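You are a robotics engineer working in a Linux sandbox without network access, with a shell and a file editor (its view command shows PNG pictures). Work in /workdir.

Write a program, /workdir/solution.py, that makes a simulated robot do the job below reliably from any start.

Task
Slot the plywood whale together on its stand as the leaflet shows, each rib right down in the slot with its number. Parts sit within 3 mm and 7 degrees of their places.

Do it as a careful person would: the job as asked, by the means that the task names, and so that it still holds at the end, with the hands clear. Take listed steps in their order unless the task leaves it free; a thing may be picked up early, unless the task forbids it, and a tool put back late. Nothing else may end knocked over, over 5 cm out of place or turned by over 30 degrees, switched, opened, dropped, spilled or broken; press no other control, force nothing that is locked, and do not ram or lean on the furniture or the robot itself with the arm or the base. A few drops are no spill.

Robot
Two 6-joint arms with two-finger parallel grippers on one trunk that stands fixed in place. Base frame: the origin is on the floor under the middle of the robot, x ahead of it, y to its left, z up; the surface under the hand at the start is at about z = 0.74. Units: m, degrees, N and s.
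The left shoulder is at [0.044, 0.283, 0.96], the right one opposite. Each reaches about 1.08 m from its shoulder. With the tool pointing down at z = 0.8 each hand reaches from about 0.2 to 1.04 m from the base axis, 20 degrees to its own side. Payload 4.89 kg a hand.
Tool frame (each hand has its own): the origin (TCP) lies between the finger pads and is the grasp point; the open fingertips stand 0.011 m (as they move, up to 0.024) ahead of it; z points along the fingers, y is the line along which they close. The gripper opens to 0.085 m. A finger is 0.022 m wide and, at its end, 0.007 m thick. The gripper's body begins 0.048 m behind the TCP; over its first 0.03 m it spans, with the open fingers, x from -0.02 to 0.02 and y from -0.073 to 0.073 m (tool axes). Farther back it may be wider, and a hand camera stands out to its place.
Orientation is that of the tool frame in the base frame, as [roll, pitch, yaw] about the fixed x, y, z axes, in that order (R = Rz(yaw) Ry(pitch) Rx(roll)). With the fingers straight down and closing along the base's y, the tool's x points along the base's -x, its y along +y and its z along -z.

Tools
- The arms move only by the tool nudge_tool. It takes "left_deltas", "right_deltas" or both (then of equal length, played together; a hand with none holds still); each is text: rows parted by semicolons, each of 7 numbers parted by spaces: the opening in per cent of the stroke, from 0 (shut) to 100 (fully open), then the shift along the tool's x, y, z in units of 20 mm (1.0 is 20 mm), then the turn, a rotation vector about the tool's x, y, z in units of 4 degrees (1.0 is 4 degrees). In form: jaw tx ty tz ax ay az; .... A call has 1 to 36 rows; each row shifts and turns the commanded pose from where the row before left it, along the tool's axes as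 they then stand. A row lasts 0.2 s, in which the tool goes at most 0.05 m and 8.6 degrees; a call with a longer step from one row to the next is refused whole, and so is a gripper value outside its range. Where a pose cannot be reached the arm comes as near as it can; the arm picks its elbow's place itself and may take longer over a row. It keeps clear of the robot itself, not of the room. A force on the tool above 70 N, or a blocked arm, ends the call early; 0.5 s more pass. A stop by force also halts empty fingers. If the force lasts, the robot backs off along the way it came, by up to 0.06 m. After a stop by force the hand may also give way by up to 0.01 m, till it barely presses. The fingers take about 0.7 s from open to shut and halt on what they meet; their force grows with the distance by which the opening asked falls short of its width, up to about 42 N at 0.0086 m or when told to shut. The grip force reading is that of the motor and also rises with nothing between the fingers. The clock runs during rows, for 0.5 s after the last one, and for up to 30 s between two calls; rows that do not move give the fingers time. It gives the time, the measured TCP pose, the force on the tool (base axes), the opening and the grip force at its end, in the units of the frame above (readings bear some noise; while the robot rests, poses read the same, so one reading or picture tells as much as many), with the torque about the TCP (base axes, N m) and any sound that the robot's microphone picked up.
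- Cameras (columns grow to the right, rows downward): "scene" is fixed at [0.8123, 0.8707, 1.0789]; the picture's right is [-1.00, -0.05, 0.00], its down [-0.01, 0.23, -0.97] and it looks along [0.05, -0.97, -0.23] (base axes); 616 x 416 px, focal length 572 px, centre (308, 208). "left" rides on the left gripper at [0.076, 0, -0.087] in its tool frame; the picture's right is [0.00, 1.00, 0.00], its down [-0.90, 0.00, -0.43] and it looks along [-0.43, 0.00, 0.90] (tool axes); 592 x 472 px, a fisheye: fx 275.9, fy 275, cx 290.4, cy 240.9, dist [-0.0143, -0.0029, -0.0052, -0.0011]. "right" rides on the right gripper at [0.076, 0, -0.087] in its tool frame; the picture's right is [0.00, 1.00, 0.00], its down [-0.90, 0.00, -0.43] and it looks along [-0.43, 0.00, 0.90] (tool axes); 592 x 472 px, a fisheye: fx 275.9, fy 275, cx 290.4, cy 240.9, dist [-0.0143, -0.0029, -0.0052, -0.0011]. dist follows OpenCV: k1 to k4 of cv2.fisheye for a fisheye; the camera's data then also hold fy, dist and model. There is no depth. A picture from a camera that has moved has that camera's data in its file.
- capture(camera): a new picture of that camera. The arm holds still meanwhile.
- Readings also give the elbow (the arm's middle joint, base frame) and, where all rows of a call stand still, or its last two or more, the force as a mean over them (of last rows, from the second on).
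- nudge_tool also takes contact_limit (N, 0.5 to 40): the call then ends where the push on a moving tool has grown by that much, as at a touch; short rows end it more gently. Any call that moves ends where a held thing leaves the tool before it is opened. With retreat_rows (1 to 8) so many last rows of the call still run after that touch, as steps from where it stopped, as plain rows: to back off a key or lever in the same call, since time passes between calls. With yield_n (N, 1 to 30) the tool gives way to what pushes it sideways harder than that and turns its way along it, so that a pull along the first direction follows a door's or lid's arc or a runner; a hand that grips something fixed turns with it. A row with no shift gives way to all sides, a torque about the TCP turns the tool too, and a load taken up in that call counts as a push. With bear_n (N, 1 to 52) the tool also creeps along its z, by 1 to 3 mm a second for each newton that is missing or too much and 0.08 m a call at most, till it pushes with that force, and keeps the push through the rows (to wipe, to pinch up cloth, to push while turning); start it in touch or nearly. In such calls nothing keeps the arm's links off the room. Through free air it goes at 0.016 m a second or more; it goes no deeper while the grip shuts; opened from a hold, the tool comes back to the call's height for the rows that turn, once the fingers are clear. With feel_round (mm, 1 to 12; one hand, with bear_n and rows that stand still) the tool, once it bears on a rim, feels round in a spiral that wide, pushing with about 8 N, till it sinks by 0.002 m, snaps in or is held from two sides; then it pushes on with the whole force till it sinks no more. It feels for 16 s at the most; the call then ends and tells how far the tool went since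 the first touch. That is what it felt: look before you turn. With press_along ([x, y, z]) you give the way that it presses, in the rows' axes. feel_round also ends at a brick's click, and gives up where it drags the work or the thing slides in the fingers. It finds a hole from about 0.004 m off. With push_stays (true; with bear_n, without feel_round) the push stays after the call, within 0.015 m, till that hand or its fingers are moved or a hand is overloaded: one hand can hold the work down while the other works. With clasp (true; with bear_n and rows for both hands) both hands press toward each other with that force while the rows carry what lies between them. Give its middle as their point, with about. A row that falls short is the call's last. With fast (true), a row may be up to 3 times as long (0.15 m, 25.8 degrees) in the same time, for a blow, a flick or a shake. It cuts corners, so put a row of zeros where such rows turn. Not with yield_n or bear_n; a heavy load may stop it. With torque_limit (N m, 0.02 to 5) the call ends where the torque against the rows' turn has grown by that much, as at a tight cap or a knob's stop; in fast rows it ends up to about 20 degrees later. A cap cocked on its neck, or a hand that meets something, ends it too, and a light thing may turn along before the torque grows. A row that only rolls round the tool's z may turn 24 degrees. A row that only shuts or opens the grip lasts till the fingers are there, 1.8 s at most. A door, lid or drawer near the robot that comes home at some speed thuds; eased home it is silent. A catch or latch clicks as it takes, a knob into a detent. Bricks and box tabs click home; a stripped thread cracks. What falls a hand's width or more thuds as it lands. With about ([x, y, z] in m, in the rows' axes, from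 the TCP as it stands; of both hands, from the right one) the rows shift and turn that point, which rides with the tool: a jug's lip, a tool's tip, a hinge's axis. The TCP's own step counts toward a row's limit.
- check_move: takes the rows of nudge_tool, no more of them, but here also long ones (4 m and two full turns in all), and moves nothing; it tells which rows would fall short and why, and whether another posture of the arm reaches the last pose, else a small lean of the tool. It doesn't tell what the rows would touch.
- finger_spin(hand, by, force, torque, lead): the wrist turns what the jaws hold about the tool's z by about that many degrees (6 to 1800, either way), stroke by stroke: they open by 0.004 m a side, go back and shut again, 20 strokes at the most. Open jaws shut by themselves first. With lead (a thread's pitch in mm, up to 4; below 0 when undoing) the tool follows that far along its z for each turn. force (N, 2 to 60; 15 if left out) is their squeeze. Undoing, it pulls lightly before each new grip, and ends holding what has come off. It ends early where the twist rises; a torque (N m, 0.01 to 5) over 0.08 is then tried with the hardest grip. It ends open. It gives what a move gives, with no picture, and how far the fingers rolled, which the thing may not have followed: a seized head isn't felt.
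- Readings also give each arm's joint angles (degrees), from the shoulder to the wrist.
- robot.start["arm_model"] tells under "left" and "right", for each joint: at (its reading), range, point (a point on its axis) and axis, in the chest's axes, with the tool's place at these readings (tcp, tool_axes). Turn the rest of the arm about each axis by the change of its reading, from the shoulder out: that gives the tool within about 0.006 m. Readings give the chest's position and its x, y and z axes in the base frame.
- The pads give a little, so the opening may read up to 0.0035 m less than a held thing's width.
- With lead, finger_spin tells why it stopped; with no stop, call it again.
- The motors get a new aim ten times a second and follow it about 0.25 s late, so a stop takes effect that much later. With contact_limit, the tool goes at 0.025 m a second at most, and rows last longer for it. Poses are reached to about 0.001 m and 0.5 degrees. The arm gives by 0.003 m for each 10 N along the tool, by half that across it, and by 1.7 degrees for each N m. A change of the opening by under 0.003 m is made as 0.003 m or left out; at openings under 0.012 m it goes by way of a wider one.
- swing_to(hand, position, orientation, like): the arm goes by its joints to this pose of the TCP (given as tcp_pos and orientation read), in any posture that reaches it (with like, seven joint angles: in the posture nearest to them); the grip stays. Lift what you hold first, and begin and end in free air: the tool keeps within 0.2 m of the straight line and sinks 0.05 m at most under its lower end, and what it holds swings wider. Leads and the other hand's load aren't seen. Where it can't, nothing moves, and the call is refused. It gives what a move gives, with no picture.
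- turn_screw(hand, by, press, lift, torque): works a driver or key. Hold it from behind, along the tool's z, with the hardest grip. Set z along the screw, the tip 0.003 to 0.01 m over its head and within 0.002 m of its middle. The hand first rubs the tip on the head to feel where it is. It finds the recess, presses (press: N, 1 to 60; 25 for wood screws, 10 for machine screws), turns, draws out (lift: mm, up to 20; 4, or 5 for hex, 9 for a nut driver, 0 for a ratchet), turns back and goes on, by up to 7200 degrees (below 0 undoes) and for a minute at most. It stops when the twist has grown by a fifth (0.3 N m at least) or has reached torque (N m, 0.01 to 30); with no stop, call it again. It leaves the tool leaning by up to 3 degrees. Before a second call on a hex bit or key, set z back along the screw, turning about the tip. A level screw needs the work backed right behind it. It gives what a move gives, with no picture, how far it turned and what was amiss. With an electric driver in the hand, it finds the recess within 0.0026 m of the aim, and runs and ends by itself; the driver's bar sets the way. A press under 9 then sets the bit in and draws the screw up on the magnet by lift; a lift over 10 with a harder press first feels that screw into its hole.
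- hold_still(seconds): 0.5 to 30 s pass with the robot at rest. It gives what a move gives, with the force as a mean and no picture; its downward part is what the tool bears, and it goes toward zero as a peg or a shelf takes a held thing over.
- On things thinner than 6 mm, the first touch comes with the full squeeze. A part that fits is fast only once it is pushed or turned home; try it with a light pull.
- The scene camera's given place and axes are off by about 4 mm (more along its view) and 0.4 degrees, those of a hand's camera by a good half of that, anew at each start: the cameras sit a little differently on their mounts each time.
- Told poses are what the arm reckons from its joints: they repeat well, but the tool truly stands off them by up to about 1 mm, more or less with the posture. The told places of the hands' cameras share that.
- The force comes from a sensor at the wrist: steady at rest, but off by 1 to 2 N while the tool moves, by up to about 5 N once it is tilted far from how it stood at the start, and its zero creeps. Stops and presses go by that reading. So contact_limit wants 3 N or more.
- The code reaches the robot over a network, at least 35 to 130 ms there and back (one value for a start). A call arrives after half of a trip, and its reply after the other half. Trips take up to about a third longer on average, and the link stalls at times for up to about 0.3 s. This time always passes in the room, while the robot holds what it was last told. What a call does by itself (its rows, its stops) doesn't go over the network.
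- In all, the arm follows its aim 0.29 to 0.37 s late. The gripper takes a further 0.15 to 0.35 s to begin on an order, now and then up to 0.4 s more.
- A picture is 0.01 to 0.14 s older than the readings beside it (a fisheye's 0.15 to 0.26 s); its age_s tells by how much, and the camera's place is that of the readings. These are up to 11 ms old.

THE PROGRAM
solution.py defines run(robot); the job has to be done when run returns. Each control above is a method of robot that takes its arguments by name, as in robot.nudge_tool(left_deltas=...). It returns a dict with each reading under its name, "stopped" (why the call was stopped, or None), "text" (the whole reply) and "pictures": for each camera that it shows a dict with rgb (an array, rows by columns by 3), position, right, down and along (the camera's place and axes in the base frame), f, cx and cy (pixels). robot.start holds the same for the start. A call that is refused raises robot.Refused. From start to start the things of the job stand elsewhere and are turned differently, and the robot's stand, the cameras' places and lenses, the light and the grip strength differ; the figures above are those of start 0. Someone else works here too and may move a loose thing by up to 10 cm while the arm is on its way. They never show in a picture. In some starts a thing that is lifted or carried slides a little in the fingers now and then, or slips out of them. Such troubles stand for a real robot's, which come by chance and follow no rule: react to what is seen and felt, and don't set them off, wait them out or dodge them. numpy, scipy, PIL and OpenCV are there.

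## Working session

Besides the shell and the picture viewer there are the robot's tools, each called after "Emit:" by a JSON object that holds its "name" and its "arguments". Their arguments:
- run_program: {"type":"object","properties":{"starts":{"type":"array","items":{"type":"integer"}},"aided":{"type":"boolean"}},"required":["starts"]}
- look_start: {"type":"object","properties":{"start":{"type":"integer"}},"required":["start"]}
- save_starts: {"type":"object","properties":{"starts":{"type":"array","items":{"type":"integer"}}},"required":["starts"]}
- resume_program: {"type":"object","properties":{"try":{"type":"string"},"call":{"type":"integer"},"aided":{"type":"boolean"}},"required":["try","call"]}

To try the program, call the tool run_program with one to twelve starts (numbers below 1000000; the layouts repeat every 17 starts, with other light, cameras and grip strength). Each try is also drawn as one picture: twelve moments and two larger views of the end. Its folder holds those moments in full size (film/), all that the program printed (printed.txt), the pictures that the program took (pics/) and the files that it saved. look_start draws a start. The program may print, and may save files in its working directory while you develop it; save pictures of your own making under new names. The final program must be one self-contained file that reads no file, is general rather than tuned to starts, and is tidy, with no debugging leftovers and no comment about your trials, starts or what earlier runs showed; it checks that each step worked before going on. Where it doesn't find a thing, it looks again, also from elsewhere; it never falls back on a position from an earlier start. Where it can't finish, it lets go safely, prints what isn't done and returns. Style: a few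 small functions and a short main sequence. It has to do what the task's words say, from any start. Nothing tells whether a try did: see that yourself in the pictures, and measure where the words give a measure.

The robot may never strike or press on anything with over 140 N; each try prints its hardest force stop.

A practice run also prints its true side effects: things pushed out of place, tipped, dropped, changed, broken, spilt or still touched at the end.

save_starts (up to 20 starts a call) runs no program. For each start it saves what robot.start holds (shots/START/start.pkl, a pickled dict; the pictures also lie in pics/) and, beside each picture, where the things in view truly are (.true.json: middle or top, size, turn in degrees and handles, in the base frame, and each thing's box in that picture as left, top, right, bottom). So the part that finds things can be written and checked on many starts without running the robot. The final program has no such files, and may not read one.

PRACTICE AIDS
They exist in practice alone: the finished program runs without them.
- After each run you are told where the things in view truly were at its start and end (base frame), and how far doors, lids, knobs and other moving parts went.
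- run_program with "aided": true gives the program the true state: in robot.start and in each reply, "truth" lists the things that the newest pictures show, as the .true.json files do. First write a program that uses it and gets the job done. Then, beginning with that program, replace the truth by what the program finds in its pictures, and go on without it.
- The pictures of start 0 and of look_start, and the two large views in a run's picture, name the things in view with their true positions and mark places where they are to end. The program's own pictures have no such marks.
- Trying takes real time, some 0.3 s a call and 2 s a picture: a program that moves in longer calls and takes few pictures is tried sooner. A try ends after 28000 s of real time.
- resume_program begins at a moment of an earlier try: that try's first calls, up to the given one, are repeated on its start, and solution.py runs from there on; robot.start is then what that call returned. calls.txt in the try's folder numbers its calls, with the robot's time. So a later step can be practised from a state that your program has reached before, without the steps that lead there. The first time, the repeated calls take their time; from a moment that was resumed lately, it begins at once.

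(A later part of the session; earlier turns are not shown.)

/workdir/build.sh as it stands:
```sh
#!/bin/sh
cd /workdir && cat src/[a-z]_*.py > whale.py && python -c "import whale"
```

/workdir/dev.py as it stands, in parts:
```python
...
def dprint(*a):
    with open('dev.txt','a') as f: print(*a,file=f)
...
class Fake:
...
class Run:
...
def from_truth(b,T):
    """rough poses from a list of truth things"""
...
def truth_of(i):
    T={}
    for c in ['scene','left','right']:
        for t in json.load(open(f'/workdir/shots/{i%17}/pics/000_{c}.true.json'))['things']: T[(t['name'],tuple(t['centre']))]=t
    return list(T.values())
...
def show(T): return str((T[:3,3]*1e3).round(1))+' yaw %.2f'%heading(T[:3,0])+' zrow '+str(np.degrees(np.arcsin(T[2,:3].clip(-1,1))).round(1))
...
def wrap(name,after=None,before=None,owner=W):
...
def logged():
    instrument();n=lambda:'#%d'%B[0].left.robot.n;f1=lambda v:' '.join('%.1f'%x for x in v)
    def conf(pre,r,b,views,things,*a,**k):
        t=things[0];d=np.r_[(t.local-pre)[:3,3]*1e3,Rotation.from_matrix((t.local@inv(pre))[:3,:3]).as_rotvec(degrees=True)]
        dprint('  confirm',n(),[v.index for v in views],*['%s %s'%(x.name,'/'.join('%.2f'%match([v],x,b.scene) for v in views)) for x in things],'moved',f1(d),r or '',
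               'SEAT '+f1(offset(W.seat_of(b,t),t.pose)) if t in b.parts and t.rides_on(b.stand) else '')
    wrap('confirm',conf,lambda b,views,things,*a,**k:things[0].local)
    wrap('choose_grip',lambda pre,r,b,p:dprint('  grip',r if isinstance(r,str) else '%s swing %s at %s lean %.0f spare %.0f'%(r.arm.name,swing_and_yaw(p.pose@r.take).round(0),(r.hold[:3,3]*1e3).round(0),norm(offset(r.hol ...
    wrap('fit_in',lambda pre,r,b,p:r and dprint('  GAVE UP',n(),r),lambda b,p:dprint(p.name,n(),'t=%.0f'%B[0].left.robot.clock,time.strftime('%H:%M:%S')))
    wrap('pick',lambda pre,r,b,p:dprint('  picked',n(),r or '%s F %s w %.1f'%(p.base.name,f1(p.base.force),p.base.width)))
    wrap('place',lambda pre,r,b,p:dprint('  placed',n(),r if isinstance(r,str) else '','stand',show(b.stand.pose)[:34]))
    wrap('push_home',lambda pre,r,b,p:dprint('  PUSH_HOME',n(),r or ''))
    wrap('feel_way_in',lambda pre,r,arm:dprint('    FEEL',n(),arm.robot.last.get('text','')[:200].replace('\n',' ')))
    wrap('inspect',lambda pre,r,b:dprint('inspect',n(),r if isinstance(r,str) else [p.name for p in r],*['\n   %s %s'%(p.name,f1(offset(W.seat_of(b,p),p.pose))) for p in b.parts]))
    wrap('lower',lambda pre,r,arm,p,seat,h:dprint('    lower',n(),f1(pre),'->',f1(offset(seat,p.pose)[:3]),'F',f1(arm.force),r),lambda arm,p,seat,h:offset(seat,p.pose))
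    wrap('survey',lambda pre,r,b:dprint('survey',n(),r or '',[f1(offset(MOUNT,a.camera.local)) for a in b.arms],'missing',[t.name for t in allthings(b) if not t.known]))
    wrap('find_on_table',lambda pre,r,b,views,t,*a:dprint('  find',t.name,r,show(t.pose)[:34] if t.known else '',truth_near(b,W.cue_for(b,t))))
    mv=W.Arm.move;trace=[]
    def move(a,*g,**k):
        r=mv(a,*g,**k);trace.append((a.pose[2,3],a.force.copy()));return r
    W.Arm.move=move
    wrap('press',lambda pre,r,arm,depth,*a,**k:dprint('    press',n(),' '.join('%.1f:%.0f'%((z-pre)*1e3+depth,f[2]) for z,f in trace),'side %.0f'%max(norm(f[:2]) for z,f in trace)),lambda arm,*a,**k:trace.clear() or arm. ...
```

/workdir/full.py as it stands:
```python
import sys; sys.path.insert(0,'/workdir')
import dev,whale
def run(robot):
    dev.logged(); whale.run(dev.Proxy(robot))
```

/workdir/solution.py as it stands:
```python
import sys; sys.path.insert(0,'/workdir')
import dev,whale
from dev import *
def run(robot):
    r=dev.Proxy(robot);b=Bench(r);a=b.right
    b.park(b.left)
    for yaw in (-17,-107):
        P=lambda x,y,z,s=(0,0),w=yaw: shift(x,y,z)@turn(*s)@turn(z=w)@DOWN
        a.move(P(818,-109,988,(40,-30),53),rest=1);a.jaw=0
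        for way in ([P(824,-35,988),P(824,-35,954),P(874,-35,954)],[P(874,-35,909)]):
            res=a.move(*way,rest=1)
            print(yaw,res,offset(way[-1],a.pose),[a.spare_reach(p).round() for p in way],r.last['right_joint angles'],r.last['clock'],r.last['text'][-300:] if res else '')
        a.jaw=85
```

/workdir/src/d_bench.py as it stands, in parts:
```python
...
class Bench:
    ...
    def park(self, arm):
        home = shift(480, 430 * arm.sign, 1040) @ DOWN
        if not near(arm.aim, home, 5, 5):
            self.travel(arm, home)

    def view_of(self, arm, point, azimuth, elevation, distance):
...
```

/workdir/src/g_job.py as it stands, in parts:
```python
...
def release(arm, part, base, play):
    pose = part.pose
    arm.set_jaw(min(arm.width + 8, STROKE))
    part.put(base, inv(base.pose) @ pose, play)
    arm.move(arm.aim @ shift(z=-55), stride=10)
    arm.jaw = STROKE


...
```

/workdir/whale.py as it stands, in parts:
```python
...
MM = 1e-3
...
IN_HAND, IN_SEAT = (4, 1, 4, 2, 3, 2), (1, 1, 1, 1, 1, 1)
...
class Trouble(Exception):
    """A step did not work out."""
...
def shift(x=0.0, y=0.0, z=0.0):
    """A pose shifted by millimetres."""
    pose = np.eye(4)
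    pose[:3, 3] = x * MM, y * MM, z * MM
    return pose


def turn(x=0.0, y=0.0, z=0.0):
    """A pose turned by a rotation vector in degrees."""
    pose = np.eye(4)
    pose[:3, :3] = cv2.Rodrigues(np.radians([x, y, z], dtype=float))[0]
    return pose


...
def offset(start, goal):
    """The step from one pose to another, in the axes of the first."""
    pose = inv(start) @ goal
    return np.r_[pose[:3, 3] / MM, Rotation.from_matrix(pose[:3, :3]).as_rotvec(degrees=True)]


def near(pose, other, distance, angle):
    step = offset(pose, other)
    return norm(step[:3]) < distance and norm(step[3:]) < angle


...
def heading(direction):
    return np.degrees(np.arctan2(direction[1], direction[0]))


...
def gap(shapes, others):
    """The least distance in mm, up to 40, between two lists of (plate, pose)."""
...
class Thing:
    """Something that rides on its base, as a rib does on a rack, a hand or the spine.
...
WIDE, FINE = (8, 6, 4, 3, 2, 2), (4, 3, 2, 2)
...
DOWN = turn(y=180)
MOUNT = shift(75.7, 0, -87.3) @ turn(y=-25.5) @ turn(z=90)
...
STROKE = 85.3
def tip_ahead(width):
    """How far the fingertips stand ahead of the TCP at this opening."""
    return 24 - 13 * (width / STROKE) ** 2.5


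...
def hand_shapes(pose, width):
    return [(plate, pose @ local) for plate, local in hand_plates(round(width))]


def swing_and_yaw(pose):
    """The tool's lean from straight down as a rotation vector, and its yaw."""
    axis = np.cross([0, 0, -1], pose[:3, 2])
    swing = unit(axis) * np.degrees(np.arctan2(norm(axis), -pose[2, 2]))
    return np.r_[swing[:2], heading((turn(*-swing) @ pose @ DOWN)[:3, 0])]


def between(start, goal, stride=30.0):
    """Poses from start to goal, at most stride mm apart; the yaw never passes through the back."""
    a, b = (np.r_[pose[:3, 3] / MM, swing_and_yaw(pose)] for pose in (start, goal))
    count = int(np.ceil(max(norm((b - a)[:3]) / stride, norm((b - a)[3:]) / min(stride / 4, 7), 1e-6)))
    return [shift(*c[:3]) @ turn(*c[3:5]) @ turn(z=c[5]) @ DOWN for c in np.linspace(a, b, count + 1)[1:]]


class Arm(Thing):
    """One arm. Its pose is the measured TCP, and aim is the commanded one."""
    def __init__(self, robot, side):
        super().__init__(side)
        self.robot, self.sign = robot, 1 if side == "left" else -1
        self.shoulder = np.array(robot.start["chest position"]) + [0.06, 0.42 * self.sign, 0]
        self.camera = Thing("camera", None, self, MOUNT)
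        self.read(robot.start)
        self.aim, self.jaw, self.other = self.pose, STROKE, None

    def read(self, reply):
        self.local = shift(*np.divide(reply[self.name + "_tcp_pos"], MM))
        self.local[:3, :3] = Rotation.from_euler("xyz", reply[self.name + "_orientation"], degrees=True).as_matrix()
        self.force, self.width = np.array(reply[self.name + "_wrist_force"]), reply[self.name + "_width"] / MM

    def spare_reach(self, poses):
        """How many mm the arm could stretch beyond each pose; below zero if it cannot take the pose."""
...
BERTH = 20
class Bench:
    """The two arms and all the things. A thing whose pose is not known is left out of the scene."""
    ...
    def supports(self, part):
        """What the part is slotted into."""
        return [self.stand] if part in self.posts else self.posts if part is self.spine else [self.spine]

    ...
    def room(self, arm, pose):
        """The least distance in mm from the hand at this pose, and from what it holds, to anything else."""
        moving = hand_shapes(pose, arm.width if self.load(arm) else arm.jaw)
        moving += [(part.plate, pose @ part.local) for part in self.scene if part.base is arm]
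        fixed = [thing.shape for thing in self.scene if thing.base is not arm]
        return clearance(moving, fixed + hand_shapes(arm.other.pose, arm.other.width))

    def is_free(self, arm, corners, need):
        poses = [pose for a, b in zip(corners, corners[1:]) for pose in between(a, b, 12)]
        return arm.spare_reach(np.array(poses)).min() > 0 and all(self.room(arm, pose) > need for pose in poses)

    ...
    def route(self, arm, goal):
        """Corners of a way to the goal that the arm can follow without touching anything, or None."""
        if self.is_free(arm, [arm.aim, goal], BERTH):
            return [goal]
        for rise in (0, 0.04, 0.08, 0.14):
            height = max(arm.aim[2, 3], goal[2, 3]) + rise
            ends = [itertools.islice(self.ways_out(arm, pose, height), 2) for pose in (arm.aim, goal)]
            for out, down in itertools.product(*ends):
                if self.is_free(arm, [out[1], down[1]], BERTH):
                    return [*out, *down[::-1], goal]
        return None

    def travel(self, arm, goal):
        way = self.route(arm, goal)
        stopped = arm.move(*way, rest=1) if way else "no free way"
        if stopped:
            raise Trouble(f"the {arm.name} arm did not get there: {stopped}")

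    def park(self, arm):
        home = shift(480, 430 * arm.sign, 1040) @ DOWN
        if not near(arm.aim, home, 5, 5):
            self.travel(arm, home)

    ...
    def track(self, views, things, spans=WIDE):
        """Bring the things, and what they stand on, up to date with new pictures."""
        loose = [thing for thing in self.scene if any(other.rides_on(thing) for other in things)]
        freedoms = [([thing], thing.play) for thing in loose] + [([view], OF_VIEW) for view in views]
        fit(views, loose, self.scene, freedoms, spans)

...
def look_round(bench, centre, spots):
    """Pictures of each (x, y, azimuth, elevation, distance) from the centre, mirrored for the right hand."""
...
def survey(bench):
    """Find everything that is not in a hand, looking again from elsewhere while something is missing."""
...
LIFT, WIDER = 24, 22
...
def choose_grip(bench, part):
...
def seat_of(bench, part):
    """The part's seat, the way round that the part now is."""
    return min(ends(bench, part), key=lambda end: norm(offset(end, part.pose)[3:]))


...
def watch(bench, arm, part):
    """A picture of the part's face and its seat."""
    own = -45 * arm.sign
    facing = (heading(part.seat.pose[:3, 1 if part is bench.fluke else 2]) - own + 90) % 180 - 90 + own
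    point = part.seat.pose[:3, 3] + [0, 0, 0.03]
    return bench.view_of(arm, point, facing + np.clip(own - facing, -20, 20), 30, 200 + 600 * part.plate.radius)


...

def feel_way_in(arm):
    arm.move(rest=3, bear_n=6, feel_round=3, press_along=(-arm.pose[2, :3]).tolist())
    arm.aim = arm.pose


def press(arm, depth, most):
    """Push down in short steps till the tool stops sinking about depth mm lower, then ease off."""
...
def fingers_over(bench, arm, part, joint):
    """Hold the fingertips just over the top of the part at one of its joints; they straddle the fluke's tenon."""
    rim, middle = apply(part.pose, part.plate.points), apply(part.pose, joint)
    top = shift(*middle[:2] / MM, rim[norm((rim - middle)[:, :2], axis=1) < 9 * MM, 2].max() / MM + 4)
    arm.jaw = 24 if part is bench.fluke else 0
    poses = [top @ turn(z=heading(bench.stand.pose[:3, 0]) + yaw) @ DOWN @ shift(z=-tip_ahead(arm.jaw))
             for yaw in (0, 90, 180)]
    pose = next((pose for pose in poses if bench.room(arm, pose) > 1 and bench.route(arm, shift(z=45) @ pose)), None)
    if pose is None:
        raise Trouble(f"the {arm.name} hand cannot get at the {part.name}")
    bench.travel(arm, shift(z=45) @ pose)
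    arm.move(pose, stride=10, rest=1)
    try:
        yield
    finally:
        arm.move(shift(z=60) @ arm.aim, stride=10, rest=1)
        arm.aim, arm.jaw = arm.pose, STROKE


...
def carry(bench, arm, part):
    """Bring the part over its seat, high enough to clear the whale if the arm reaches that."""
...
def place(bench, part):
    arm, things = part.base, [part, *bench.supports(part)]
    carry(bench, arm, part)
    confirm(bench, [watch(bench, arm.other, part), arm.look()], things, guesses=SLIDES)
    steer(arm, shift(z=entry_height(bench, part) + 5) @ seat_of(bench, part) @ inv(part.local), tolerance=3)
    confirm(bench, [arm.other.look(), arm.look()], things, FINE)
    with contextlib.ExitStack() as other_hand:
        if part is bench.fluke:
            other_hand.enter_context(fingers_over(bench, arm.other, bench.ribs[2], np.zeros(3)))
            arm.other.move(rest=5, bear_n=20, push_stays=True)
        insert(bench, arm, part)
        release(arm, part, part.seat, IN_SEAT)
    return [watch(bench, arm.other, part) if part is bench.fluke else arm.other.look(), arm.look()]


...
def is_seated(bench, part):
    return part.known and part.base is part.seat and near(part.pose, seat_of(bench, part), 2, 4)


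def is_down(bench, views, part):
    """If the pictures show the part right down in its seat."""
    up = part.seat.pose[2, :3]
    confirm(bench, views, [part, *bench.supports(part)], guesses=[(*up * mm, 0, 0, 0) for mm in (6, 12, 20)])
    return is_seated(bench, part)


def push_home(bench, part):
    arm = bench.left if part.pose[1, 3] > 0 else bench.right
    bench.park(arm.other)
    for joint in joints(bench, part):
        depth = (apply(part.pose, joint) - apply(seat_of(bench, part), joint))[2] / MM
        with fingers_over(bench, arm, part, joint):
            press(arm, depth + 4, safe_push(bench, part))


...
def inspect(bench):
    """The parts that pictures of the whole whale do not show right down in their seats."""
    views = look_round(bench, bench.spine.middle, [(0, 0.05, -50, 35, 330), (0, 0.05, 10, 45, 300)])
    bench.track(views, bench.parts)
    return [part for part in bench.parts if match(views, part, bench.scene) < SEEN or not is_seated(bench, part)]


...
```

```bash
cd /workdir; cat > ed.py <<'E'
def sub(f,a,b):
    f='/workdir/'+(f if '.' in f else 'src/'+[n for n in __import__('os').listdir('/workdir/src') if n.startswith(f+'_')][0])
    s=open(f).read(); assert s.count(a)==1,(f,a,s.count(a)); open(f,'w').write(s.replace(a,b))
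E
python - <<'E'
from ed import sub
sub('d','''        if self.is_free(arm, [arm.aim, goal], BERTH):
            return [goal]
''','''        if arm.spare_reach(goal) < 0:
            return None
        if self.is_free(arm, [arm.aim, goal], BERTH):
            return [goal]
''')
sub('g','''.max() / MM + 4)
    arm.jaw = 24 if part is bench.fluke else 0
    poses = [top @ turn(z=heading(bench.stand.pose[:3, 0]) + yaw) @ DOWN @ shift(z=-tip_ahead(arm.jaw))
             for yaw in (0, 90, 180)]
    pose = next((pose for pose in poses if bench.room(arm, pose) > 1 and bench.route(arm, shift(z=45) @ pose)), None)
    if pose is None:
        raise Trouble(f"the {arm.name} hand cannot get at the {part.name}")
''','''.max() / MM + 6)
    arm.jaw = 24 if part is bench.fluke else 0
    for tilt, yaw in itertools.product((0, 20, -20, 40, -40), (90, 0, 180)):
        tips = top @ turn(z=heading(bench.stand.pose[:3, 0]) + yaw) @ turn(y=tilt) @ DOWN
        pose = tips @ shift(11 * np.sign(tilt), 0, -tip_ahead(arm.jaw))
        if arm.spare_reach(shift(z=60) @ pose) > 5 and bench.room(arm, pose) > 1 and bench.route(arm, shift(z=45) @ pose):
            break
    else:
        raise Trouble(f"the {arm.name} hand cannot get at the {part.name}")
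''')
sub('g','''press(arm, depth + 4, safe''','''press(arm, depth + 6, safe''')
sub('g','''arm.other.move(rest=5, bear_n=20, push_stays=True)''','''bear_down(arm.other, 20, push_stays=True)''')
sub('g','''def feel_way_in(arm):
    arm.move(rest=3, bear_n=6, feel_round=3, press_along=(-arm.pose[2, :3]).tolist())
    arm.aim = arm.pose
''','''def bear_down(arm, force, **options):
    arm.move(rest=5, bear_n=force, press_along=(-arm.pose[2, :3]).tolist(), **options)
    arm.aim = arm.pose
''')
sub('g','''        feel_way_in(arm)
''','''        bear_down(arm, 6, feel_round=3)
''')
sub('g','''near(part.pose, seat_of(bench, part), 2, 4)''','''near(part.pose, shift(z=-1) @ seat_of(bench, part), 3, 5)''')
sub('g','''[part, *bench.supports(part)], guesses=[(*up * mm, 0, 0, 0) for mm in (6, 12, 20)])''','''[part, *bench.supports(part)], FINE, [(*up * mm, 0, 0, 0) for mm in range(4, 25, 4)])''')
sub('g','''    bench.track(views, bench.parts)
''','''    bench.track(views, bench.parts, FINE)
''')
sub('dev.py',"""wrap('feel_way_in',lambda pre,r,arm:dprint('    FEEL',n(),arm.robot.last.get('text','')[:200].replace('\\n',' ')))""","""wrap('bear_down',lambda pre,r,arm,f,**k:dprint('    BEAR',f,n(),'went',f1((arm.pose-pre)[:3,3]*1e3),'F',f1(arm.force),'swing',f1(swing_and_yaw(arm.pose))),lambda arm,*a,**k:arm.pose.copy())""")
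E
./build.sh; cat > t2.py <<'E'
from dev import *
class Rob(Fake): pass
def fake_move(a,*g,**k):
    if g: a.aim=a.local=g[-1]
    a.width=a.jaw
W.Arm.move=fake_move;W.Arm.look=lambda s:None
for i in map(int,sys.argv[1:]):
    b=Bench(Fake());from_truth(b,truth_of(i));out=[];t=time.time();extra=''
    b.posts[0].seat,b.posts[1].seat=b.posts[0].seat,b.posts[1].seat
    if os.environ.get('SWAP'): (b.posts[0].base,b.posts[0].local),(b.posts[1].base,b.posts[1].local)=(b.posts[1].base,b.posts[1].local),(b.posts[0].base,b.posts[0].local)
    for a in b.arms: a.local=a.aim=shift(480,430*a.sign,1040)@DOWN
    for p in b.parts:
        o=''
        try:
            arm,g,tk,w=choose_grip(b,p);s=swing_and_yaw(p.pose@tk);o='%s%d'%(arm.name[0],round(norm(s[:2])));lean=norm(offset(g,tk)[3:])
            if lean>.1: o+='/%d'%round(lean)
            if p in(b.spine,b.fluke): extra+=' | spare %.0f'%(arm.spare_reach(p.pose@tk))
            b.park(arm.other);arm.jaw=arm.width=min(w+WIDER,STROKE);o+='A'
            before = next(tk @ shift(z=-mm) for mm in range(20, 120, 4) if gap(hand_shapes(tk @ shift(z=-mm), 0), [(p.plate, np.eye(4))]) > 15)
            b.travel(arm,p.pose@before);o=o[:-1]+'B'
            arm.local=p.pose@tk;p.base,p.local=arm,inv(g);arm.local=arm.aim=shift(z=LIFT)@arm.local;arm.jaw=arm.width=w
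            carry(b,arm,p);o=o[:-1]+'C';watch(b,arm.other,p);o=o[:-1]+'D'
            if p is b.fluke:
                with fingers_over(b,arm.other,b.ribs[2],np.zeros(3)): extra+=' hold %s'%swing_and_yaw(arm.other.pose).round()
                o=o[:-1]+'E'
            arm.local=arm.aim=seat_of(b,p)@g@shift(z=-55);arm.jaw=arm.width=85;p.base,p.local=p.seat,np.eye(4)
            if p is b.fluke: watch(b,arm.other,p)
            o=o[:-1]
        except Trouble as e: o+='!'
        out.append(o);p.base,p.local=p.seat,np.eye(4)
    try: look_round(b, b.spine.middle, [(0, 0.05, -50, 35, 330), (0, 0.05, 10, 45, 300)])
    except Trouble as e: extra+=str(e)
    print('%2d'%i,' '.join('%4s'%o for o in out),round(time.time()-t),extra,flush=True)
E
export OMP_NUM_THREADS=1; (SWAP=1 python t2.py 0 1 2 3 4 5 6 7 8 > o1.txt 2>&1 &  SWAP=1 python t2.py 9 10 11 12 13 14 15 16 > o2.txt 2>&1; wait); cat o1.txt o2.txt
```

```text
 0   r0  l20  l36   l0   r0   r0   l0  r20  l10   r0  l10   r0  l20   l0   r0 20  | spare 22 | spare 22 hold [-0. -0. -4.]
 1   r0  l20  r33   l0   r0   r0   l0   r0  l10   r0  l20   r0  r10   l0   r0 21  | spare 27 | spare 34 hold [ 0. -0.  6.]
 2   r0  l20  l36   l0  r10   r0   l0  r10  l10   r0  l20   r0  l20   l0  r40 20  | spare 27 | spare 25 hold [ 0. -0. 11.]
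 3   r0   l0 r28/15   l0   r0   r0   l0   r0   l0   r0   l0   r0  l10   l0   r0 19  | spare 28 | spare 43 hold [ 0. -0. 22.]
 4  r10  l30 r20/15  l10  r10   r0  l20   r0  l20   r0  l20   r0  l20  l10  r31 23  | spare 16 | spare 11 hold [ -6. -19. -17.]the right arm did not get there: no free way
 5  r20  l10 l14/12   l0  r20  r10   l0   r0   l0   r0   l0   r0  l10   l0   r0 19  | spare 27 | spare 102 hold [ 0. -0.  0.]
 6   r0  l20  l36   l0   r0   r0   l0   r0  l10   r0  l20   r0  r10   l0   r0 24  | spare 29 | spare 61 hold [ 0. -0. 12.]
 7   r0   l0 l12/12   l0   r0   r0   l0   r0   l0   r0   l0   r0  l10   l0   r0 21  | spare 28 | spare 31 hold [ 0. -0. 20.]
 8  r30  l10 l16/15   l0  r30  r20   l0  r10   l0   r0   l0   r0  l10   l0  r30 20  | spare 21 | spare 23 hold [-0. -0. -7.]
 9   r0   l0 l20/12   l0   r0   r0   l0   r0   l0   r0   l0   r0  l10   l0   r6 19  | spare 22 | spare 28 hold [ 0. -0. 19.]
10   r0  l20  l36   l0   r0   r0   l0   r0   l0   r0  l20   r0  l20   l0   r3 21  | spare 32 | spare 33 hold [ 0. -0. 14.]
11   r0   l0 l9/6   l0   r0   r0   l0  r10   l0   r0   l0   r0  l10   l0  r31 21  | spare 31 | spare 5 hold [ 0. -0. 17.]the right arm did not get there: no free way
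12  r10  l50 r28/15  l10  r10  r10  l20  r10  l30   r0  l40   r0  r10  l10  r40 19  | spare 30 | spare 20 hold [  1. -20.   2.]
13  r10  l20 r28/15   l0  r10  r10  l10  r20  l10   r0  l20   r0  l20   l0   r0 22  | spare 17 | spare 38 hold [-20.   1.  88.]
14  r10   l0 l10/9   l0  r10  r10   l0  r10   l0   r0   l0   r0  l10   l0  r10 20  | spare 26 | spare 57 hold [ 0. -0. 22.]
15  r30   l0 l30/15   l0  r30  r20   l0  r10   l0   r0   l0   r0  l10   l0   r0 18  | spare 10 | spare 24 hold [ -0.  -0. -11.]
16  r30  l10 l15/15   l0  r30  r20   l0  r10   l0   r0  l10   r0  l10   l0  r30 21  | spare 20 | spare 28 hold [-0. -0. -3.]
```

```bash
cd /workdir; cat > t9.py <<'E'
exec(open('t2.py').read())
a=b.right;print(show(a.aim),swing_and_yaw(a.aim),a.spare_reach(a.aim),b.room(a,a.aim),'left',show(b.left.aim))
home=shift(480, 430 * a.sign, 1040) @ DOWN
P=between(a.aim,home,12);print([(int(a.spare_reach(p)),int(b.room(a,p))) for p in P])
E
SWAP=1 python t9.py 4; SWAP=1 python t9.py 11
```

```text
 4  r10  l30 r20/15  l10  r10   r0  l20   r0  l20   r0  l20   r0  l20  l10  r31 25  | spare 16 | spare 11 hold [ -6. -19. -17.]the right arm did not get there: no free way
[ 805.6 -277.2  955.7] yaw -170.45 zrow [ 29.8  -6.  -59.5] [-12.06  28.06  11.39] -4.894795594703849 27.843814343214035 left [ 739.8 -218.1 1043.4] yaw 128.00 zrow [-49.5   0.  -40.5]
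[(9, 16), (23, 5), (37, 2), (51, 6), (64, 10), (78, 15), (92, 16), (105, 4), (119, -7), (132, -15), (146, -11), (159, -6), (172, 1), (185, 11), (198, 15), (210, 20), (223, 30), (235, 40), (248, 40), (260, 40), (272, 40), (283, 40), (295, 40), (306, 40), (317, 40), (328, 40), (338, 40), (349, 40), (359, 40), (368, 40), (377, 40)]
11   r0   l0 l9/6   l0   r0   r0   l0  r10   l0   r0   l0   r0  l10   l0  r31 24  | spare 31 | spare 5 hold [ 0. -0. 17.]the right arm did not get there: no free way
[ 811.8 -125.6  954.2] yaw -138.16 zrow [ 29.6  -9.  -58.8] [-27.59  14.57  44.58] -22.77561605895828 31.7581444978714 left [ 706.7 -106.3 1022. ] yaw 162.00 zrow [-61.5  -0.  -28.5]
[(-9, 22), (2, 14), (15, 8), (27, 8), (40, 9), (52, 10), (65, 12), (77, 9), (89, -1), (101, -12), (113, -18), (125, -18), (137, -16), (148, -10), (160, -12), (171, -9), (182, -2), (194, 4), (205, 15), (215, 25), (226, 36), (236, 40), (247, 40), (257, 40), (267, 40), (276, 40), (286, 40), (295, 40), (304, 40), (313, 40), (321, 40), (329, 40), (337, 40), (345, 40), (352, 40), (359, 40), (366, 40), (372, 40), (377, 40)]
```

```bash
cd /workdir; python - <<'E'
from ed import sub
sub('d','''        home = shift(480, 430 * arm.sign, 1040) @ DOWN
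        if not near(arm.aim, home, 5, 5):
            self.travel(arm, home)
''','''        """Take the arm out of the way; the other one first, if that blocks it."""
        if not near(arm.aim, arm.berth, 5, 5):
            if not self.route(arm, arm.berth):
                self.travel(arm.other, arm.other.berth)
            self.travel(arm, arm.berth)
''')
sub('c','''        self.camera = Thing("camera", None, self, MOUNT)
''','''        self.berth = shift(480, 430 * self.sign, 1040) @ DOWN
        self.camera = Thing("camera", None, self, MOUNT)
''')
sub('g','''    arm.move(arm.aim @ shift(z=-55), stride=10)
''','''    back = next((mm for mm in (55, 45, 35) if arm.spare_reach(arm.aim @ shift(z=-mm)) > 3), 25)
    arm.move(arm.aim @ shift(z=-back), stride=10)
''')
s=open('src/d_bench.py').read().replace('BERTH','MARGIN');open('src/d_bench.py','w').write(s)
s=open('src/g_job.py').read().replace('BERTH','MARGIN');open('src/g_job.py','w').write(s)
sub('t2.py','''seat_of(b,p)@g@shift(z=-55);arm.jaw=arm.width=85;p.base,p.local=p.seat,np.eye(4)''','''seat_of(b,p)@g;release(arm,p,p.seat,IN_SEAT)''')
E
./build.sh; export OMP_NUM_THREADS=1; (SWAP=1 python t2.py 4 11 12 > o1.txt 2>&1 &  python t2.py 2 8 16 > o2.txt 2>&1; wait); cat o1.txt o2.txt; cp full.py solution.py
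```

```text
 4  r10  l30 r20/15  l10  r10   r0  l20   r0  l20   r0  l20   r0  l20  l10  r31 26  | spare 16 | spare 11 hold [ -6. -19. -17.]
11   r0   l0 l9/6   l0   r0   r0   l0  r10   l0   r0   l0   r0  l10   l0  r31 25  | spare 31 | spare 5 hold [ 0. -0. 17.]
12  r10  l50 r28/15  l10  r10  r10  l20  r10  l30   r0  l40   r0  r10  l10  r40 22  | spare 30 | spare 20 hold [  1. -20.   2.]
 2   l0   r0  l36   l0  r10   r0   l0  r10  l10   r0  l20   r0  l20   l0  r40 22  | spare 27 | spare 25 hold [ 0. -0. 11.]
 8   l0   r0 l16/15   l0  r30  r20   l0  r10   l0   r0   l0   r0  l10   l0  r30 22  | spare 21 | spare 23 hold [-0. -0. -7.]
16   l0   r0 l15/15   l0  r30  r20   l0  r10   l0   r0  l10   r0  l10   l0  r30 22  | spare 20 | spare 28 hold [-0. -0. -3.]
```

```bash
cd /workdir; python - <<'E'
from ed import sub
sub('g','''def fit_in(bench, part):''','''def pair_posts(bench):
    """Give each post the socket on its own side."""
    left, right = bench.posts
    if left.known and left.pose[1, 3] < 0:
        left.seat, right.seat = right.seat, left.seat


def fit_in(bench, part):''')
sub('g','''        survey(bench)
        for _ in range(3):''','''        survey(bench)
        pair_posts(bench)
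        for _ in range(3):''')
E
./build.sh
```

```text
(no output)
```

Emit:
{"name": "run_program", "arguments": {"starts": [45,55,46,36], "aided": true}}

```text
start 45: the program ran to its end; ended at 1158 s after 435 calls; force stops 0; side effects: none; picture: runs/028_start45/film.png
truly, at the start (base frame, m): whale stand middle [0.76, 0.037, 0.752], turned -73.0 degrees; forked post middle [0.699, 0.37, 0.788], turned 5.0 degrees; forked post middle [0.681, -0.204, 0.788], turned -1.0 degrees; whale spine middle [0.939, 0.107, 0.798], turned -90.0 degrees; whale rib middle [0.851, 0.361, 0.793], turned 5.0 degrees; whale rib middle [0.829, -0.295, 0.791], turned -1.0 degrees; whale rib middle [0.756, -0.195, 0.788], turned -1.0 degrees; whale rib middle [0.785, 0.254, 0.785], turned 5.0 degrees; whale rib middle [0.831, -0.187, 0.782], turned -1.0 degrees; whale rib middle [0.86, 0.253, 0.778], turned 5.0 degrees; whale rib middle [0.754, -0.3, 0.775], turned -1.0 degrees; whale rib middle [0.776, 0.359, 0.771], turned 5.0 degrees; whale rib middle [0.679, -0.294, 0.768], turned -1.0 degrees; whale rib middle [0.706, 0.297, 0.764], turned 5.0 degrees; water spout middle [0.712, 0.231, 0.779], turned 5.0 degrees; tail fluke middle [1.045, -0.169, 0.757], turned 23.0 degrees
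truly, at the end (base frame, m): whale stand middle [0.76, 0.035, 0.752], turned -73.0 degrees; forked post middle [0.6, 0.265, 0.743], turned 0.0 degrees; forked post middle [0.786, -0.052, 0.793], turned -73.0 degrees; whale spine middle [0.939, 0.107, 0.798], turned -90.0 degrees; whale rib middle [0.851, 0.36, 0.793], turned 5.0 degrees; whale rib middle [0.829, -0.295, 0.791], turned -1.0 degrees; whale rib middle [0.756, -0.195, 0.788], turned -1.0 degrees; whale rib middle [0.785, 0.254, 0.785], turned 5.0 degrees; whale rib middle [0.831, -0.187, 0.782], turned -1.0 degrees; whale rib middle [0.861, 0.253, 0.778], turned 5.0 degrees; whale rib middle [0.754, -0.3, 0.775], turned -1.0 degrees; whale rib middle [0.776, 0.359, 0.771], turned 5.0 degrees; whale rib middle [0.679, -0.294, 0.768], turned -1.0 degrees; whale rib middle [0.706, 0.297, 0.764], turned 5.0 degrees; water spout middle [0.712, 0.231, 0.779], turned 5.0 degrees; tail fluke middle [1.045, -0.169, 0.757], turned 23.0 degrees
post 2: the left arm did not get there: stopped in row 9 (left hand): the held thing left the tool; the commanded pose is now the measured one
post 2: it is nowhere to be seen
post 2: it is nowhere to be seen
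post 2: it is nowhere to be seen
post 2: it is nowhere to be seen
post 2: it is nowhere to be seen
post 2: it is nowhere to be seen
post 2: it is nowhere to be seen
Stopped: the left arm did not get there: fell short
Not done: post 2, spine, rib 1, rib 2, rib 3, rib 4, rib 5, rib 6, rib 7, rib 8, rib 9, rib 10, spout, fluke

start 55: the program ran to its end; ended at 989 s after 498 calls; force stops 0; side effects: wh fluke on the floor; picture: runs/028_start55/film.png
truly, at the start (base frame, m): whale stand middle [0.85, -0.111, 0.752], turned -107.0 degrees; forked post middle [0.697, 0.222, 0.788], turned 19.0 degrees; forked post middle [0.725, -0.379, 0.788], turned -16.0 degrees; whale spine middle [0.984, -0.109, 0.798], turned -90.0 degrees; whale rib middle [0.847, 0.248, 0.793], turned 19.0 degrees; whale rib middle [0.846, -0.504, 0.791], turned -16.0 degrees; whale rib middle [0.8, -0.39, 0.788], turned -16.0 degrees; whale rib middle [0.808, 0.129, 0.785], turned 19.0 degrees; whale rib middle [0.875, -0.4, 0.782], turned -16.0 degrees; whale rib middle [0.882, 0.146, 0.778], turned 19.0 degrees; whale rib middle [0.772, -0.491, 0.775], turned -16.0 degrees; whale rib middle [0.774, 0.229, 0.771], turned 19.0 degrees; whale rib middle [0.701, -0.466, 0.768], turned -16.0 degrees; whale rib middle [0.721, 0.153, 0.764], turned 19.0 degrees; water spout middle [0.742, 0.09, 0.779], turned 19.0 degrees; tail fluke middle [1.069, -0.42, 0.757], turned 14.0 degrees
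truly, at the end (base frame, m): whale stand middle [0.849, -0.111, 0.752], turned -107.0 degrees; forked post middle [0.875, -0.024, 0.792], turned -107.0 degrees; forked post middle [0.823, -0.198, 0.792], turned -107.0 degrees; whale spine middle [0.845, -0.126, 0.849], turned -107.0 degrees; whale rib middle [0.879, -0.011, 0.839], turned -107.0 degrees; whale rib middle [0.872, -0.036, 0.838], turned 73.0 degrees; whale rib middle [0.864, -0.061, 0.835], turned -107.0 degrees; whale rib middle [0.857, -0.086, 0.832], turned 73.0 degrees; whale rib middle [0.849, -0.111, 0.829], turned -110.0 degrees; whale rib middle [0.842, -0.136, 0.828], turned 76.0 degrees; whale rib middle [0.834, -0.161, 0.828], turned -107.0 degrees; whale rib middle [0.826, -0.186, 0.831], turned -107.0 degrees; whale rib middle [0.819, -0.211, 0.836], turned -107.0 degrees; whale rib middle [0.812, -0.235, 0.842], turned 73.0 degrees; water spout middle [0.887, 0.016, 0.886], turned 73.0 degrees; fluke rest middle [1.07, -0.42, 0.747], turned -76.0 degrees
fluke: it did not go in
fluke: the fluke is not where it was
Stopped: the right arm did not get there: stopped in row 7 (right hand): the held thing left the tool; the commanded pose is now the measured one
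Not done: fluke

start 46: the program ran to its end; ended at 1076 s after 538 calls; force stops 0; side effects: none; picture: runs/028_start46/film.png
truly, at the start (base frame, m): whale stand middle [0.873, -0.108, 0.752], turned -88.0 degrees; forked post middle [0.752, 0.226, 0.788], turned -1.0 degrees; forked post middle [0.753, -0.404, 0.788], turned 18.0 degrees; whale spine middle [0.975, -0.059, 0.798], turned -93.0 degrees; whale rib middle [0.902, 0.201, 0.793], turned -1.0 degrees; whale rib middle [0.923, -0.44, 0.791], turned 18.0 degrees; whale rib middle [0.821, -0.371, 0.788], turned 18.0 degrees; whale rib middle [0.825, 0.102, 0.785], turned -1.0 degrees; whale rib middle [0.889, -0.338, 0.782], turned 18.0 degrees; whale rib middle [0.9, 0.092, 0.778], turned -1.0 degrees; whale rib middle [0.854, -0.47, 0.775], turned 18.0 degrees; whale rib middle [0.827, 0.207, 0.771], turned -1.0 degrees; whale rib middle [0.781, -0.489, 0.768], turned 18.0 degrees; whale rib middle [0.751, 0.153, 0.764], turned -1.0 degrees; water spout middle [0.749, 0.086, 0.779], turned -1.0 degrees; tail fluke middle [1.068, -0.439, 0.757], turned -6.0 degrees
truly, at the end (base frame, m): whale stand middle [0.873, -0.108, 0.752], turned -88.0 degrees; forked post middle [0.87, -0.017, 0.792], turned -88.0 degrees; forked post middle [0.876, -0.199, 0.792], turned -88.0 degrees; whale spine middle [0.873, -0.124, 0.849], turned -88.0 degrees; whale rib middle [0.87, -0.004, 0.839], turned -88.0 degrees; whale rib middle [0.87, -0.03, 0.838], turned 92.0 degrees; whale rib middle [0.872, -0.056, 0.835], turned 92.0 degrees; whale rib middle [0.872, -0.082, 0.832], turned 92.0 degrees; whale rib middle [0.873, -0.108, 0.829], turned -89.0 degrees; whale rib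 middle [0.874, -0.134, 0.828], turned 92.0 degrees; whale rib middle [0.875, -0.16, 0.828], turned -88.0 degrees; whale rib middle [0.875, -0.186, 0.831], turned 92.0 degrees; whale rib middle [0.876, -0.212, 0.835], turned -88.0 degrees; whale rib middle [0.877, -0.238, 0.842], turned -88.0 degrees; water spout middle [0.869, 0.024, 0.886], turned -87.0 degrees; tail fluke middle [0.879, -0.302, 0.893], turned -89.0 degrees
fluke: it did not go in
fluke: it did not go in
fluke: it did not go in
The whale is slotted together.

start 36: the program ran to its end; ended at 1378 s after 666 calls; force stops 0; side effects: none; picture: runs/028_start36/film.png
truly, at the start (base frame, m): whale stand middle [0.828, -0.021, 0.752], turned -79.0 degrees; forked post middle [0.788, 0.374, 0.788], turned 0.0 degrees; forked post middle [0.724, -0.268, 0.788], turned 5.0 degrees; whale spine middle [1.008, -0.035, 0.798], turned -78.0 degrees; whale rib middle [0.938, 0.351, 0.793], turned 0.0 degrees; whale rib middle [0.881, -0.344, 0.791], turned 5.0 degrees; whale rib middle [0.798, -0.253, 0.788], turned 5.0 degrees; whale rib middle [0.863, 0.251, 0.785], turned 0.0 degrees; whale rib middle [0.872, -0.236, 0.782], turned 5.0 degrees; whale rib middle [0.938, 0.243, 0.778], turned 0.0 degrees; whale rib middle [0.807, -0.357, 0.775], turned 5.0 degrees; whale rib middle [0.863, 0.356, 0.771], turned 0.0 degrees; whale rib middle [0.732, -0.358, 0.768], turned 5.0 degrees; whale rib middle [0.788, 0.301, 0.764], turned 0.0 degrees; water spout middle [0.788, 0.234, 0.779], turned 0.0 degrees; tail fluke middle [1.052, -0.334, 0.757], turned -30.0 degrees
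truly, at the end (base frame, m): whale stand middle [0.826, -0.021, 0.752], turned -78.0 degrees; forked post middle [0.807, 0.068, 0.792], turned -78.0 degrees; forked post middle [0.845, -0.11, 0.792], turned -78.0 degrees; whale spine middle [0.829, -0.037, 0.849], turned -78.0 degrees; whale rib middle [0.804, 0.081, 0.839], turned -77.0 degrees; whale rib middle [0.81, 0.055, 0.838], turned -80.0 degrees; whale rib middle [0.815, 0.03, 0.835], turned -78.0 degrees; whale rib middle [0.821, 0.005, 0.832], turned 102.0 degrees; whale rib middle [0.826, -0.021, 0.829], turned -78.0 degrees; whale rib middle [0.831, -0.046, 0.828], turned 102.0 degrees; whale rib middle [0.837, -0.072, 0.828], turned -78.0 degrees; whale rib middle [0.842, -0.097, 0.831], turned 103.0 degrees; whale rib middle [0.847, -0.123, 0.835], turned -78.0 degrees; whale rib middle [0.853, -0.148, 0.842], turned 102.0 degrees; water spout middle [0.799, 0.108, 0.886], turned -77.0 degrees; tail fluke middle [0.866, -0.211, 0.893], turned -78.0 degrees
fluke: it did not go in
fluke: it did not go in
fluke: it did not go in
fluke: it did not go in
fluke: it did not go in
fluke: it did not go in
The whale is slotted together.
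```

```bash
cd /workdir; for d in runs/028*; do echo == $d; grep -E '^(post 1|fluke)|TROUBLE|STOPPED|PUSH|BEAR|False' $d/dev.txt | cut -c1-200; done
```

```text
== runs/028_start36
post 1 #27 t=50 23:52:20
  PUSH_HOME #71 
    lower #100 0.0 15.8 0.3 -0.2 -0.1 -0.3 -> 0.5 11.2 0.5 F -0.3 -0.2 1.8 False
   # 101 nudge_tool STOPPED stopped in row 5 (left hand): it sank and bears again, or is held from two sides; the commanded pose is now the measured one
    BEAR 6 #101 went -2.7 0.6 -6.9 F 0.1 -0.1 1.2 swing -0.3 0.7 10.9
  PUSH_HOME #121 
    lower #185 0.8 80.4 -0.4 -0.3 0.1 -0.2 -> 0.0 5.0 0.3 F -0.1 -0.1 0.9 False
    lower #281 -0.4 65.0 0.1 -0.2 -0.2 -0.1 -> -0.1 17.3 0.9 F 0.0 0.0 0.6 False
    lower #316 0.6 66.7 0.7 0.2 -0.1 0.2 -> 0.1 58.7 0.6 F 2.3 -1.0 0.5 False
    lower #348 -0.1 51.0 -0.4 0.1 0.1 0.0 -> 1.0 19.1 -0.3 F -0.6 0.1 1.7 False
fluke #504 t=989 00:09:11
    BEAR 20 #525 went 0.4 -0.2 -6.9 F -1.1 0.2 17.6 swing -0.0 -0.8 11.6
    lower #530 0.4 0.4 17.3 -0.0 -0.0 -0.3 -> 0.6 0.3 13.4 F 1.9 1.0 1.1 False
    BEAR 6 #531 went 0.1 2.9 0.0 F 0.9 -1.7 3.5 swing 3.9 -39.4 5.5
  placed #533 TROUBLE it did not go in stand [826.  -21.  751.8] yaw -78.37 zro
    BEAR 20 #544 went 0.7 0.0 -7.3 F -1.0 0.3 18.4 swing -0.1 -0.1 11.4
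    lower #551 0.1 0.2 17.1 -0.2 -0.1 -0.1 -> 0.1 -0.2 13.1 F 2.7 0.3 0.8 False
    BEAR 6 #552 went -0.1 2.5 0.1 F 1.6 -1.8 3.9 swing 4.0 -39.4 6.3
  placed #554 TROUBLE it did not go in stand [826.  -21.  751.8] yaw -78.36 zro
    BEAR 20 #565 went 0.6 0.1 -7.0 F -0.7 0.0 17.8 swing -0.5 -0.6 11.6
    lower #572 0.3 0.4 16.8 0.2 0.1 0.2 -> 0.7 -0.0 13.6 F 2.3 0.5 1.3 False
    BEAR 6 #573 went 0.0 2.5 -0.1 F 0.9 -0.7 5.5 swing 4.1 -39.6 6.6
  placed #575 TROUBLE it did not go in stand [825.9 -21.1 751.8] yaw -78.31 zro
    BEAR 20 #586 went 1.0 -0.2 -7.6 F -0.8 0.7 18.9 swing -0.2 -0.5 11.7
    lower #590 -0.1 -0.4 16.8 -0.3 0.0 -0.1 -> -0.4 -0.0 13.5 F 1.6 1.6 1.2 False
    BEAR 6 #591 went -0.3 2.4 -0.2 F 1.0 -0.6 3.8 swing 4.0 -39.1 6.6
  placed #593 TROUBLE it did not go in stand [826.  -21.2 751.8] yaw -78.36 zro
    BEAR 20 #604 went 1.2 -0.3 -7.4 F -0.6 0.6 18.1 swing -0.3 -0.2 11.6
    lower #608 0.2 -0.1 17.4 -0.3 -0.2 0.0 -> 0.2 0.3 13.6 F 1.4 1.1 0.9 False
    BEAR 6 #609 went 0.0 2.8 0.0 F 0.9 -1.3 4.3 swing 3.6 -39.1 6.1
  placed #611 TROUBLE it did not go in stand [825.9 -21.2 751.8] yaw -78.34 zro
    BEAR 20 #622 went 0.9 0.0 -6.9 F 0.0 -0.1 18.3 swing 0.0 -0.5 11.5
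    lower #625 0.1 0.2 17.9 -0.2 -0.2 0.3 -> 0.2 0.7 13.7 F 2.0 0.5 1.5 False
    BEAR 6 #626 went -2.8 0.0 0.0 F 3.7 -1.7 4.6 swing 3.8 -39.5 6.4
  placed #628 TROUBLE it did not go in stand [825.9 -21.3 751.8] yaw -78.43 zro
    BEAR 20 #639 went 0.4 -0.4 -6.9 F -0.8 0.7 19.2 swing -0.4 -0.4 11.4
    lower #646 -0.3 0.1 17.7 -0.0 0.1 0.3 -> -0.3 0.2 13.4 F 1.7 1.5 1.3 False
   # 647 nudge_tool STOPPED stopped in row 5 (right hand): it sank and bears again, or is held from two sides; the commanded pose is now the measured one
    BEAR 6 #647 went 1.8 0.2 -14.1 F 2.5 0.6 0.8 swing 3.9 -39.4 7.5
== runs/028_start45
post 1 #27 t=49 23:52:19
    lower #45 -0.1 15.6 -0.2 -0.3 0.1 0.0 -> 0.3 8.4 0.2 F -0.3 1.9 1.5 False
   # 46 nudge_tool STOPPED stopped in row 5 (right hand): it sank and bears again, or is held from two sides; the commanded pose is now the measured one
    BEAR 6 #46 went 1.8 1.2 -9.7 F 1.4 -0.2 1.6 swing -1.1 -1.9 16.6
   # 62 nudge_tool STOPPED stopped in row 9 (left hand): the held thing left the tool; the commanded pose is now the measured one
  placed #62 TROUBLE the left arm did not get there: stopped in row 9 (left hand): the held thing left the tool; the commanded pose is now the measured one stand [760.5  34.7 752.1] yaw -73.14 zro
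survey #434 TROUBLE the left arm did not get there: fell short ['-0.7 1.4 3.4 -0.2 0.1 0.0', '-0.2 0.1 -0.0 -0.3 0.1 0.1'] missing ['post 2']
  GAVE UP #434 TROUBLE the left arm did not get there: fell short
== runs/028_start46
post 1 #27 t=52 23:52:29
    lower #365 0.3 28.3 -0.6 0.1 -0.2 -0.3 -> -0.2 9.9 -0.4 F -0.7 0.4 0.8 False
fluke #437 t=850 00:07:04
    BEAR 20 #457 went 0.1 -0.1 -9.2 F -0.3 0.7 17.6 swing 0.4 -20.4 1.5
    lower #462 -0.0 -0.0 17.1 -0.1 -0.0 0.2 -> -0.1 0.3 13.9 F -1.0 1.4 1.2 False
   # 463 nudge_tool STOPPED stopped in row 5 (right hand): it sank and bears again, or is held from two sides; the commanded pose is now the measured one
    BEAR 6 #463 went -0.9 0.1 -5.5 F 0.8 0.0 1.4 swing -23.8 -32.9 -26.9
    lower #464 0.7 0.6 8.2 0.3 0.5 1.6 -> 0.5 0.9 8.1 F 0.9 0.0 2.0 False
  placed #469 TROUBLE it did not go in stand [ 873.6 -107.9  752. ] yaw -88.30 
    BEAR 20 #480 went 0.9 0.1 -6.3 F -0.2 0.5 19.5 swing 0.3 -20.7 1.5
    lower #483 0.1 -0.0 17.7 -0.2 0.1 -0.1 -> 0.4 -0.7 13.5 F -1.3 1.7 1.5 False
    BEAR 6 #484 went -2.7 2.3 -0.5 F -0.2 -1.0 4.1 swing -25.1 -35.9 -29.2
  placed #486 TROUBLE it did not go in stand [ 874.  -107.9  752. ] yaw -88.57 
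    BEAR 20 #497 went 0.5 -0.3 -7.4 F 0.4 0.0 19.6 swing 0.4 -20.8 1.5
    lower #501 -0.3 0.1 16.8 -0.3 -0.0 -0.3 -> 0.4 0.2 13.6 F -1.3 2.3 1.0 False
    BEAR 6 #502 went -1.9 0.0 -0.3 F -0.2 -0.3 4.7 swing -24.1 -38.5 -28.3
  placed #504 TROUBLE it did not go in stand [ 873.8 -108.2  752. ] yaw -88.43 
    BEAR 20 #515 went 0.1 -0.2 -7.8 F 0.7 0.7 18.6 swing 0.7 -20.5 1.6
    lower #518 0.1 -0.5 17.4 0.2 0.3 0.1 -> 0.5 -0.5 13.9 F -0.8 1.0 1.6 False
   # 519 nudge_tool STOPPED stopped in row 5 (right hand): it sank and bears again, or is held from two sides; the commanded pose is now the measured one
    BEAR 6 #519 went 3.1 -1.2 -14.3 F -1.7 1.8 0.3 swing -23.4 -39.8 -26.8
== runs/028_start55
post 1 #27 t=47 23:52:27
    lower #46 0.2 16.1 0.1 -0.3 -0.2 0.0 -> -0.3 10.6 -0.8 F -0.2 0.4 0.5 False
   # 47 nudge_tool STOPPED stopped in row 5 (right hand): it sank and bears again, or is held from two sides; the commanded pose is now the measured one
    BEAR 6 #47 went -0.9 0.5 -6.6 F 0.9 -0.3 1.0 swing -0.1 -2.8 -16.0
fluke #440 t=852 00:07:29
    BEAR 20 #460 went 0.4 -0.2 -0.4 F -1.1 -0.7 20.8 swing -6.0 -19.7 -16.9
    lower #466 -0.2 0.0 17.1 0.2 0.0 -0.1 -> -1.1 -0.5 12.9 F -1.4 -1.0 0.7 False
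    BEAR 6 #467 went -5.4 0.3 -8.4 F -2.9 -5.9 5.4 swing -10.8 29.1 8.6
  placed #472 TROUBLE it did not go in stand [ 848.1 -110.7  751.9] yaw -106.85
  confirm #477 [130, 131] fluke 0.20/0.21 spine 0.74/0.05 moved 0.0 0.0 0.0 0.0 0.0 -0.0 TROUBLE the fluke is not where it was 
  placed #477 TROUBLE the fluke is not where it was stand [ 848.1 -110.7  751.9] yaw -106.85
  find holder False  
   # 497 nudge_tool STOPPED stopped in row 7 (right hand): the held thing left the tool; the commanded pose is now the measured one
survey #497 TROUBLE the right arm did not get there: stopped in row 7 (right hand): the held thing left the tool; the commanded pose is now the measured one ['-0.8 -0.3 -0.8 -0.2 -0.1 0.1', '-0.8 1.8 
  GAVE UP #497 TROUBLE the right arm did not get there: stopped in row 7 (right hand): the held thing left the tool; the commanded pose is now the measured one
```

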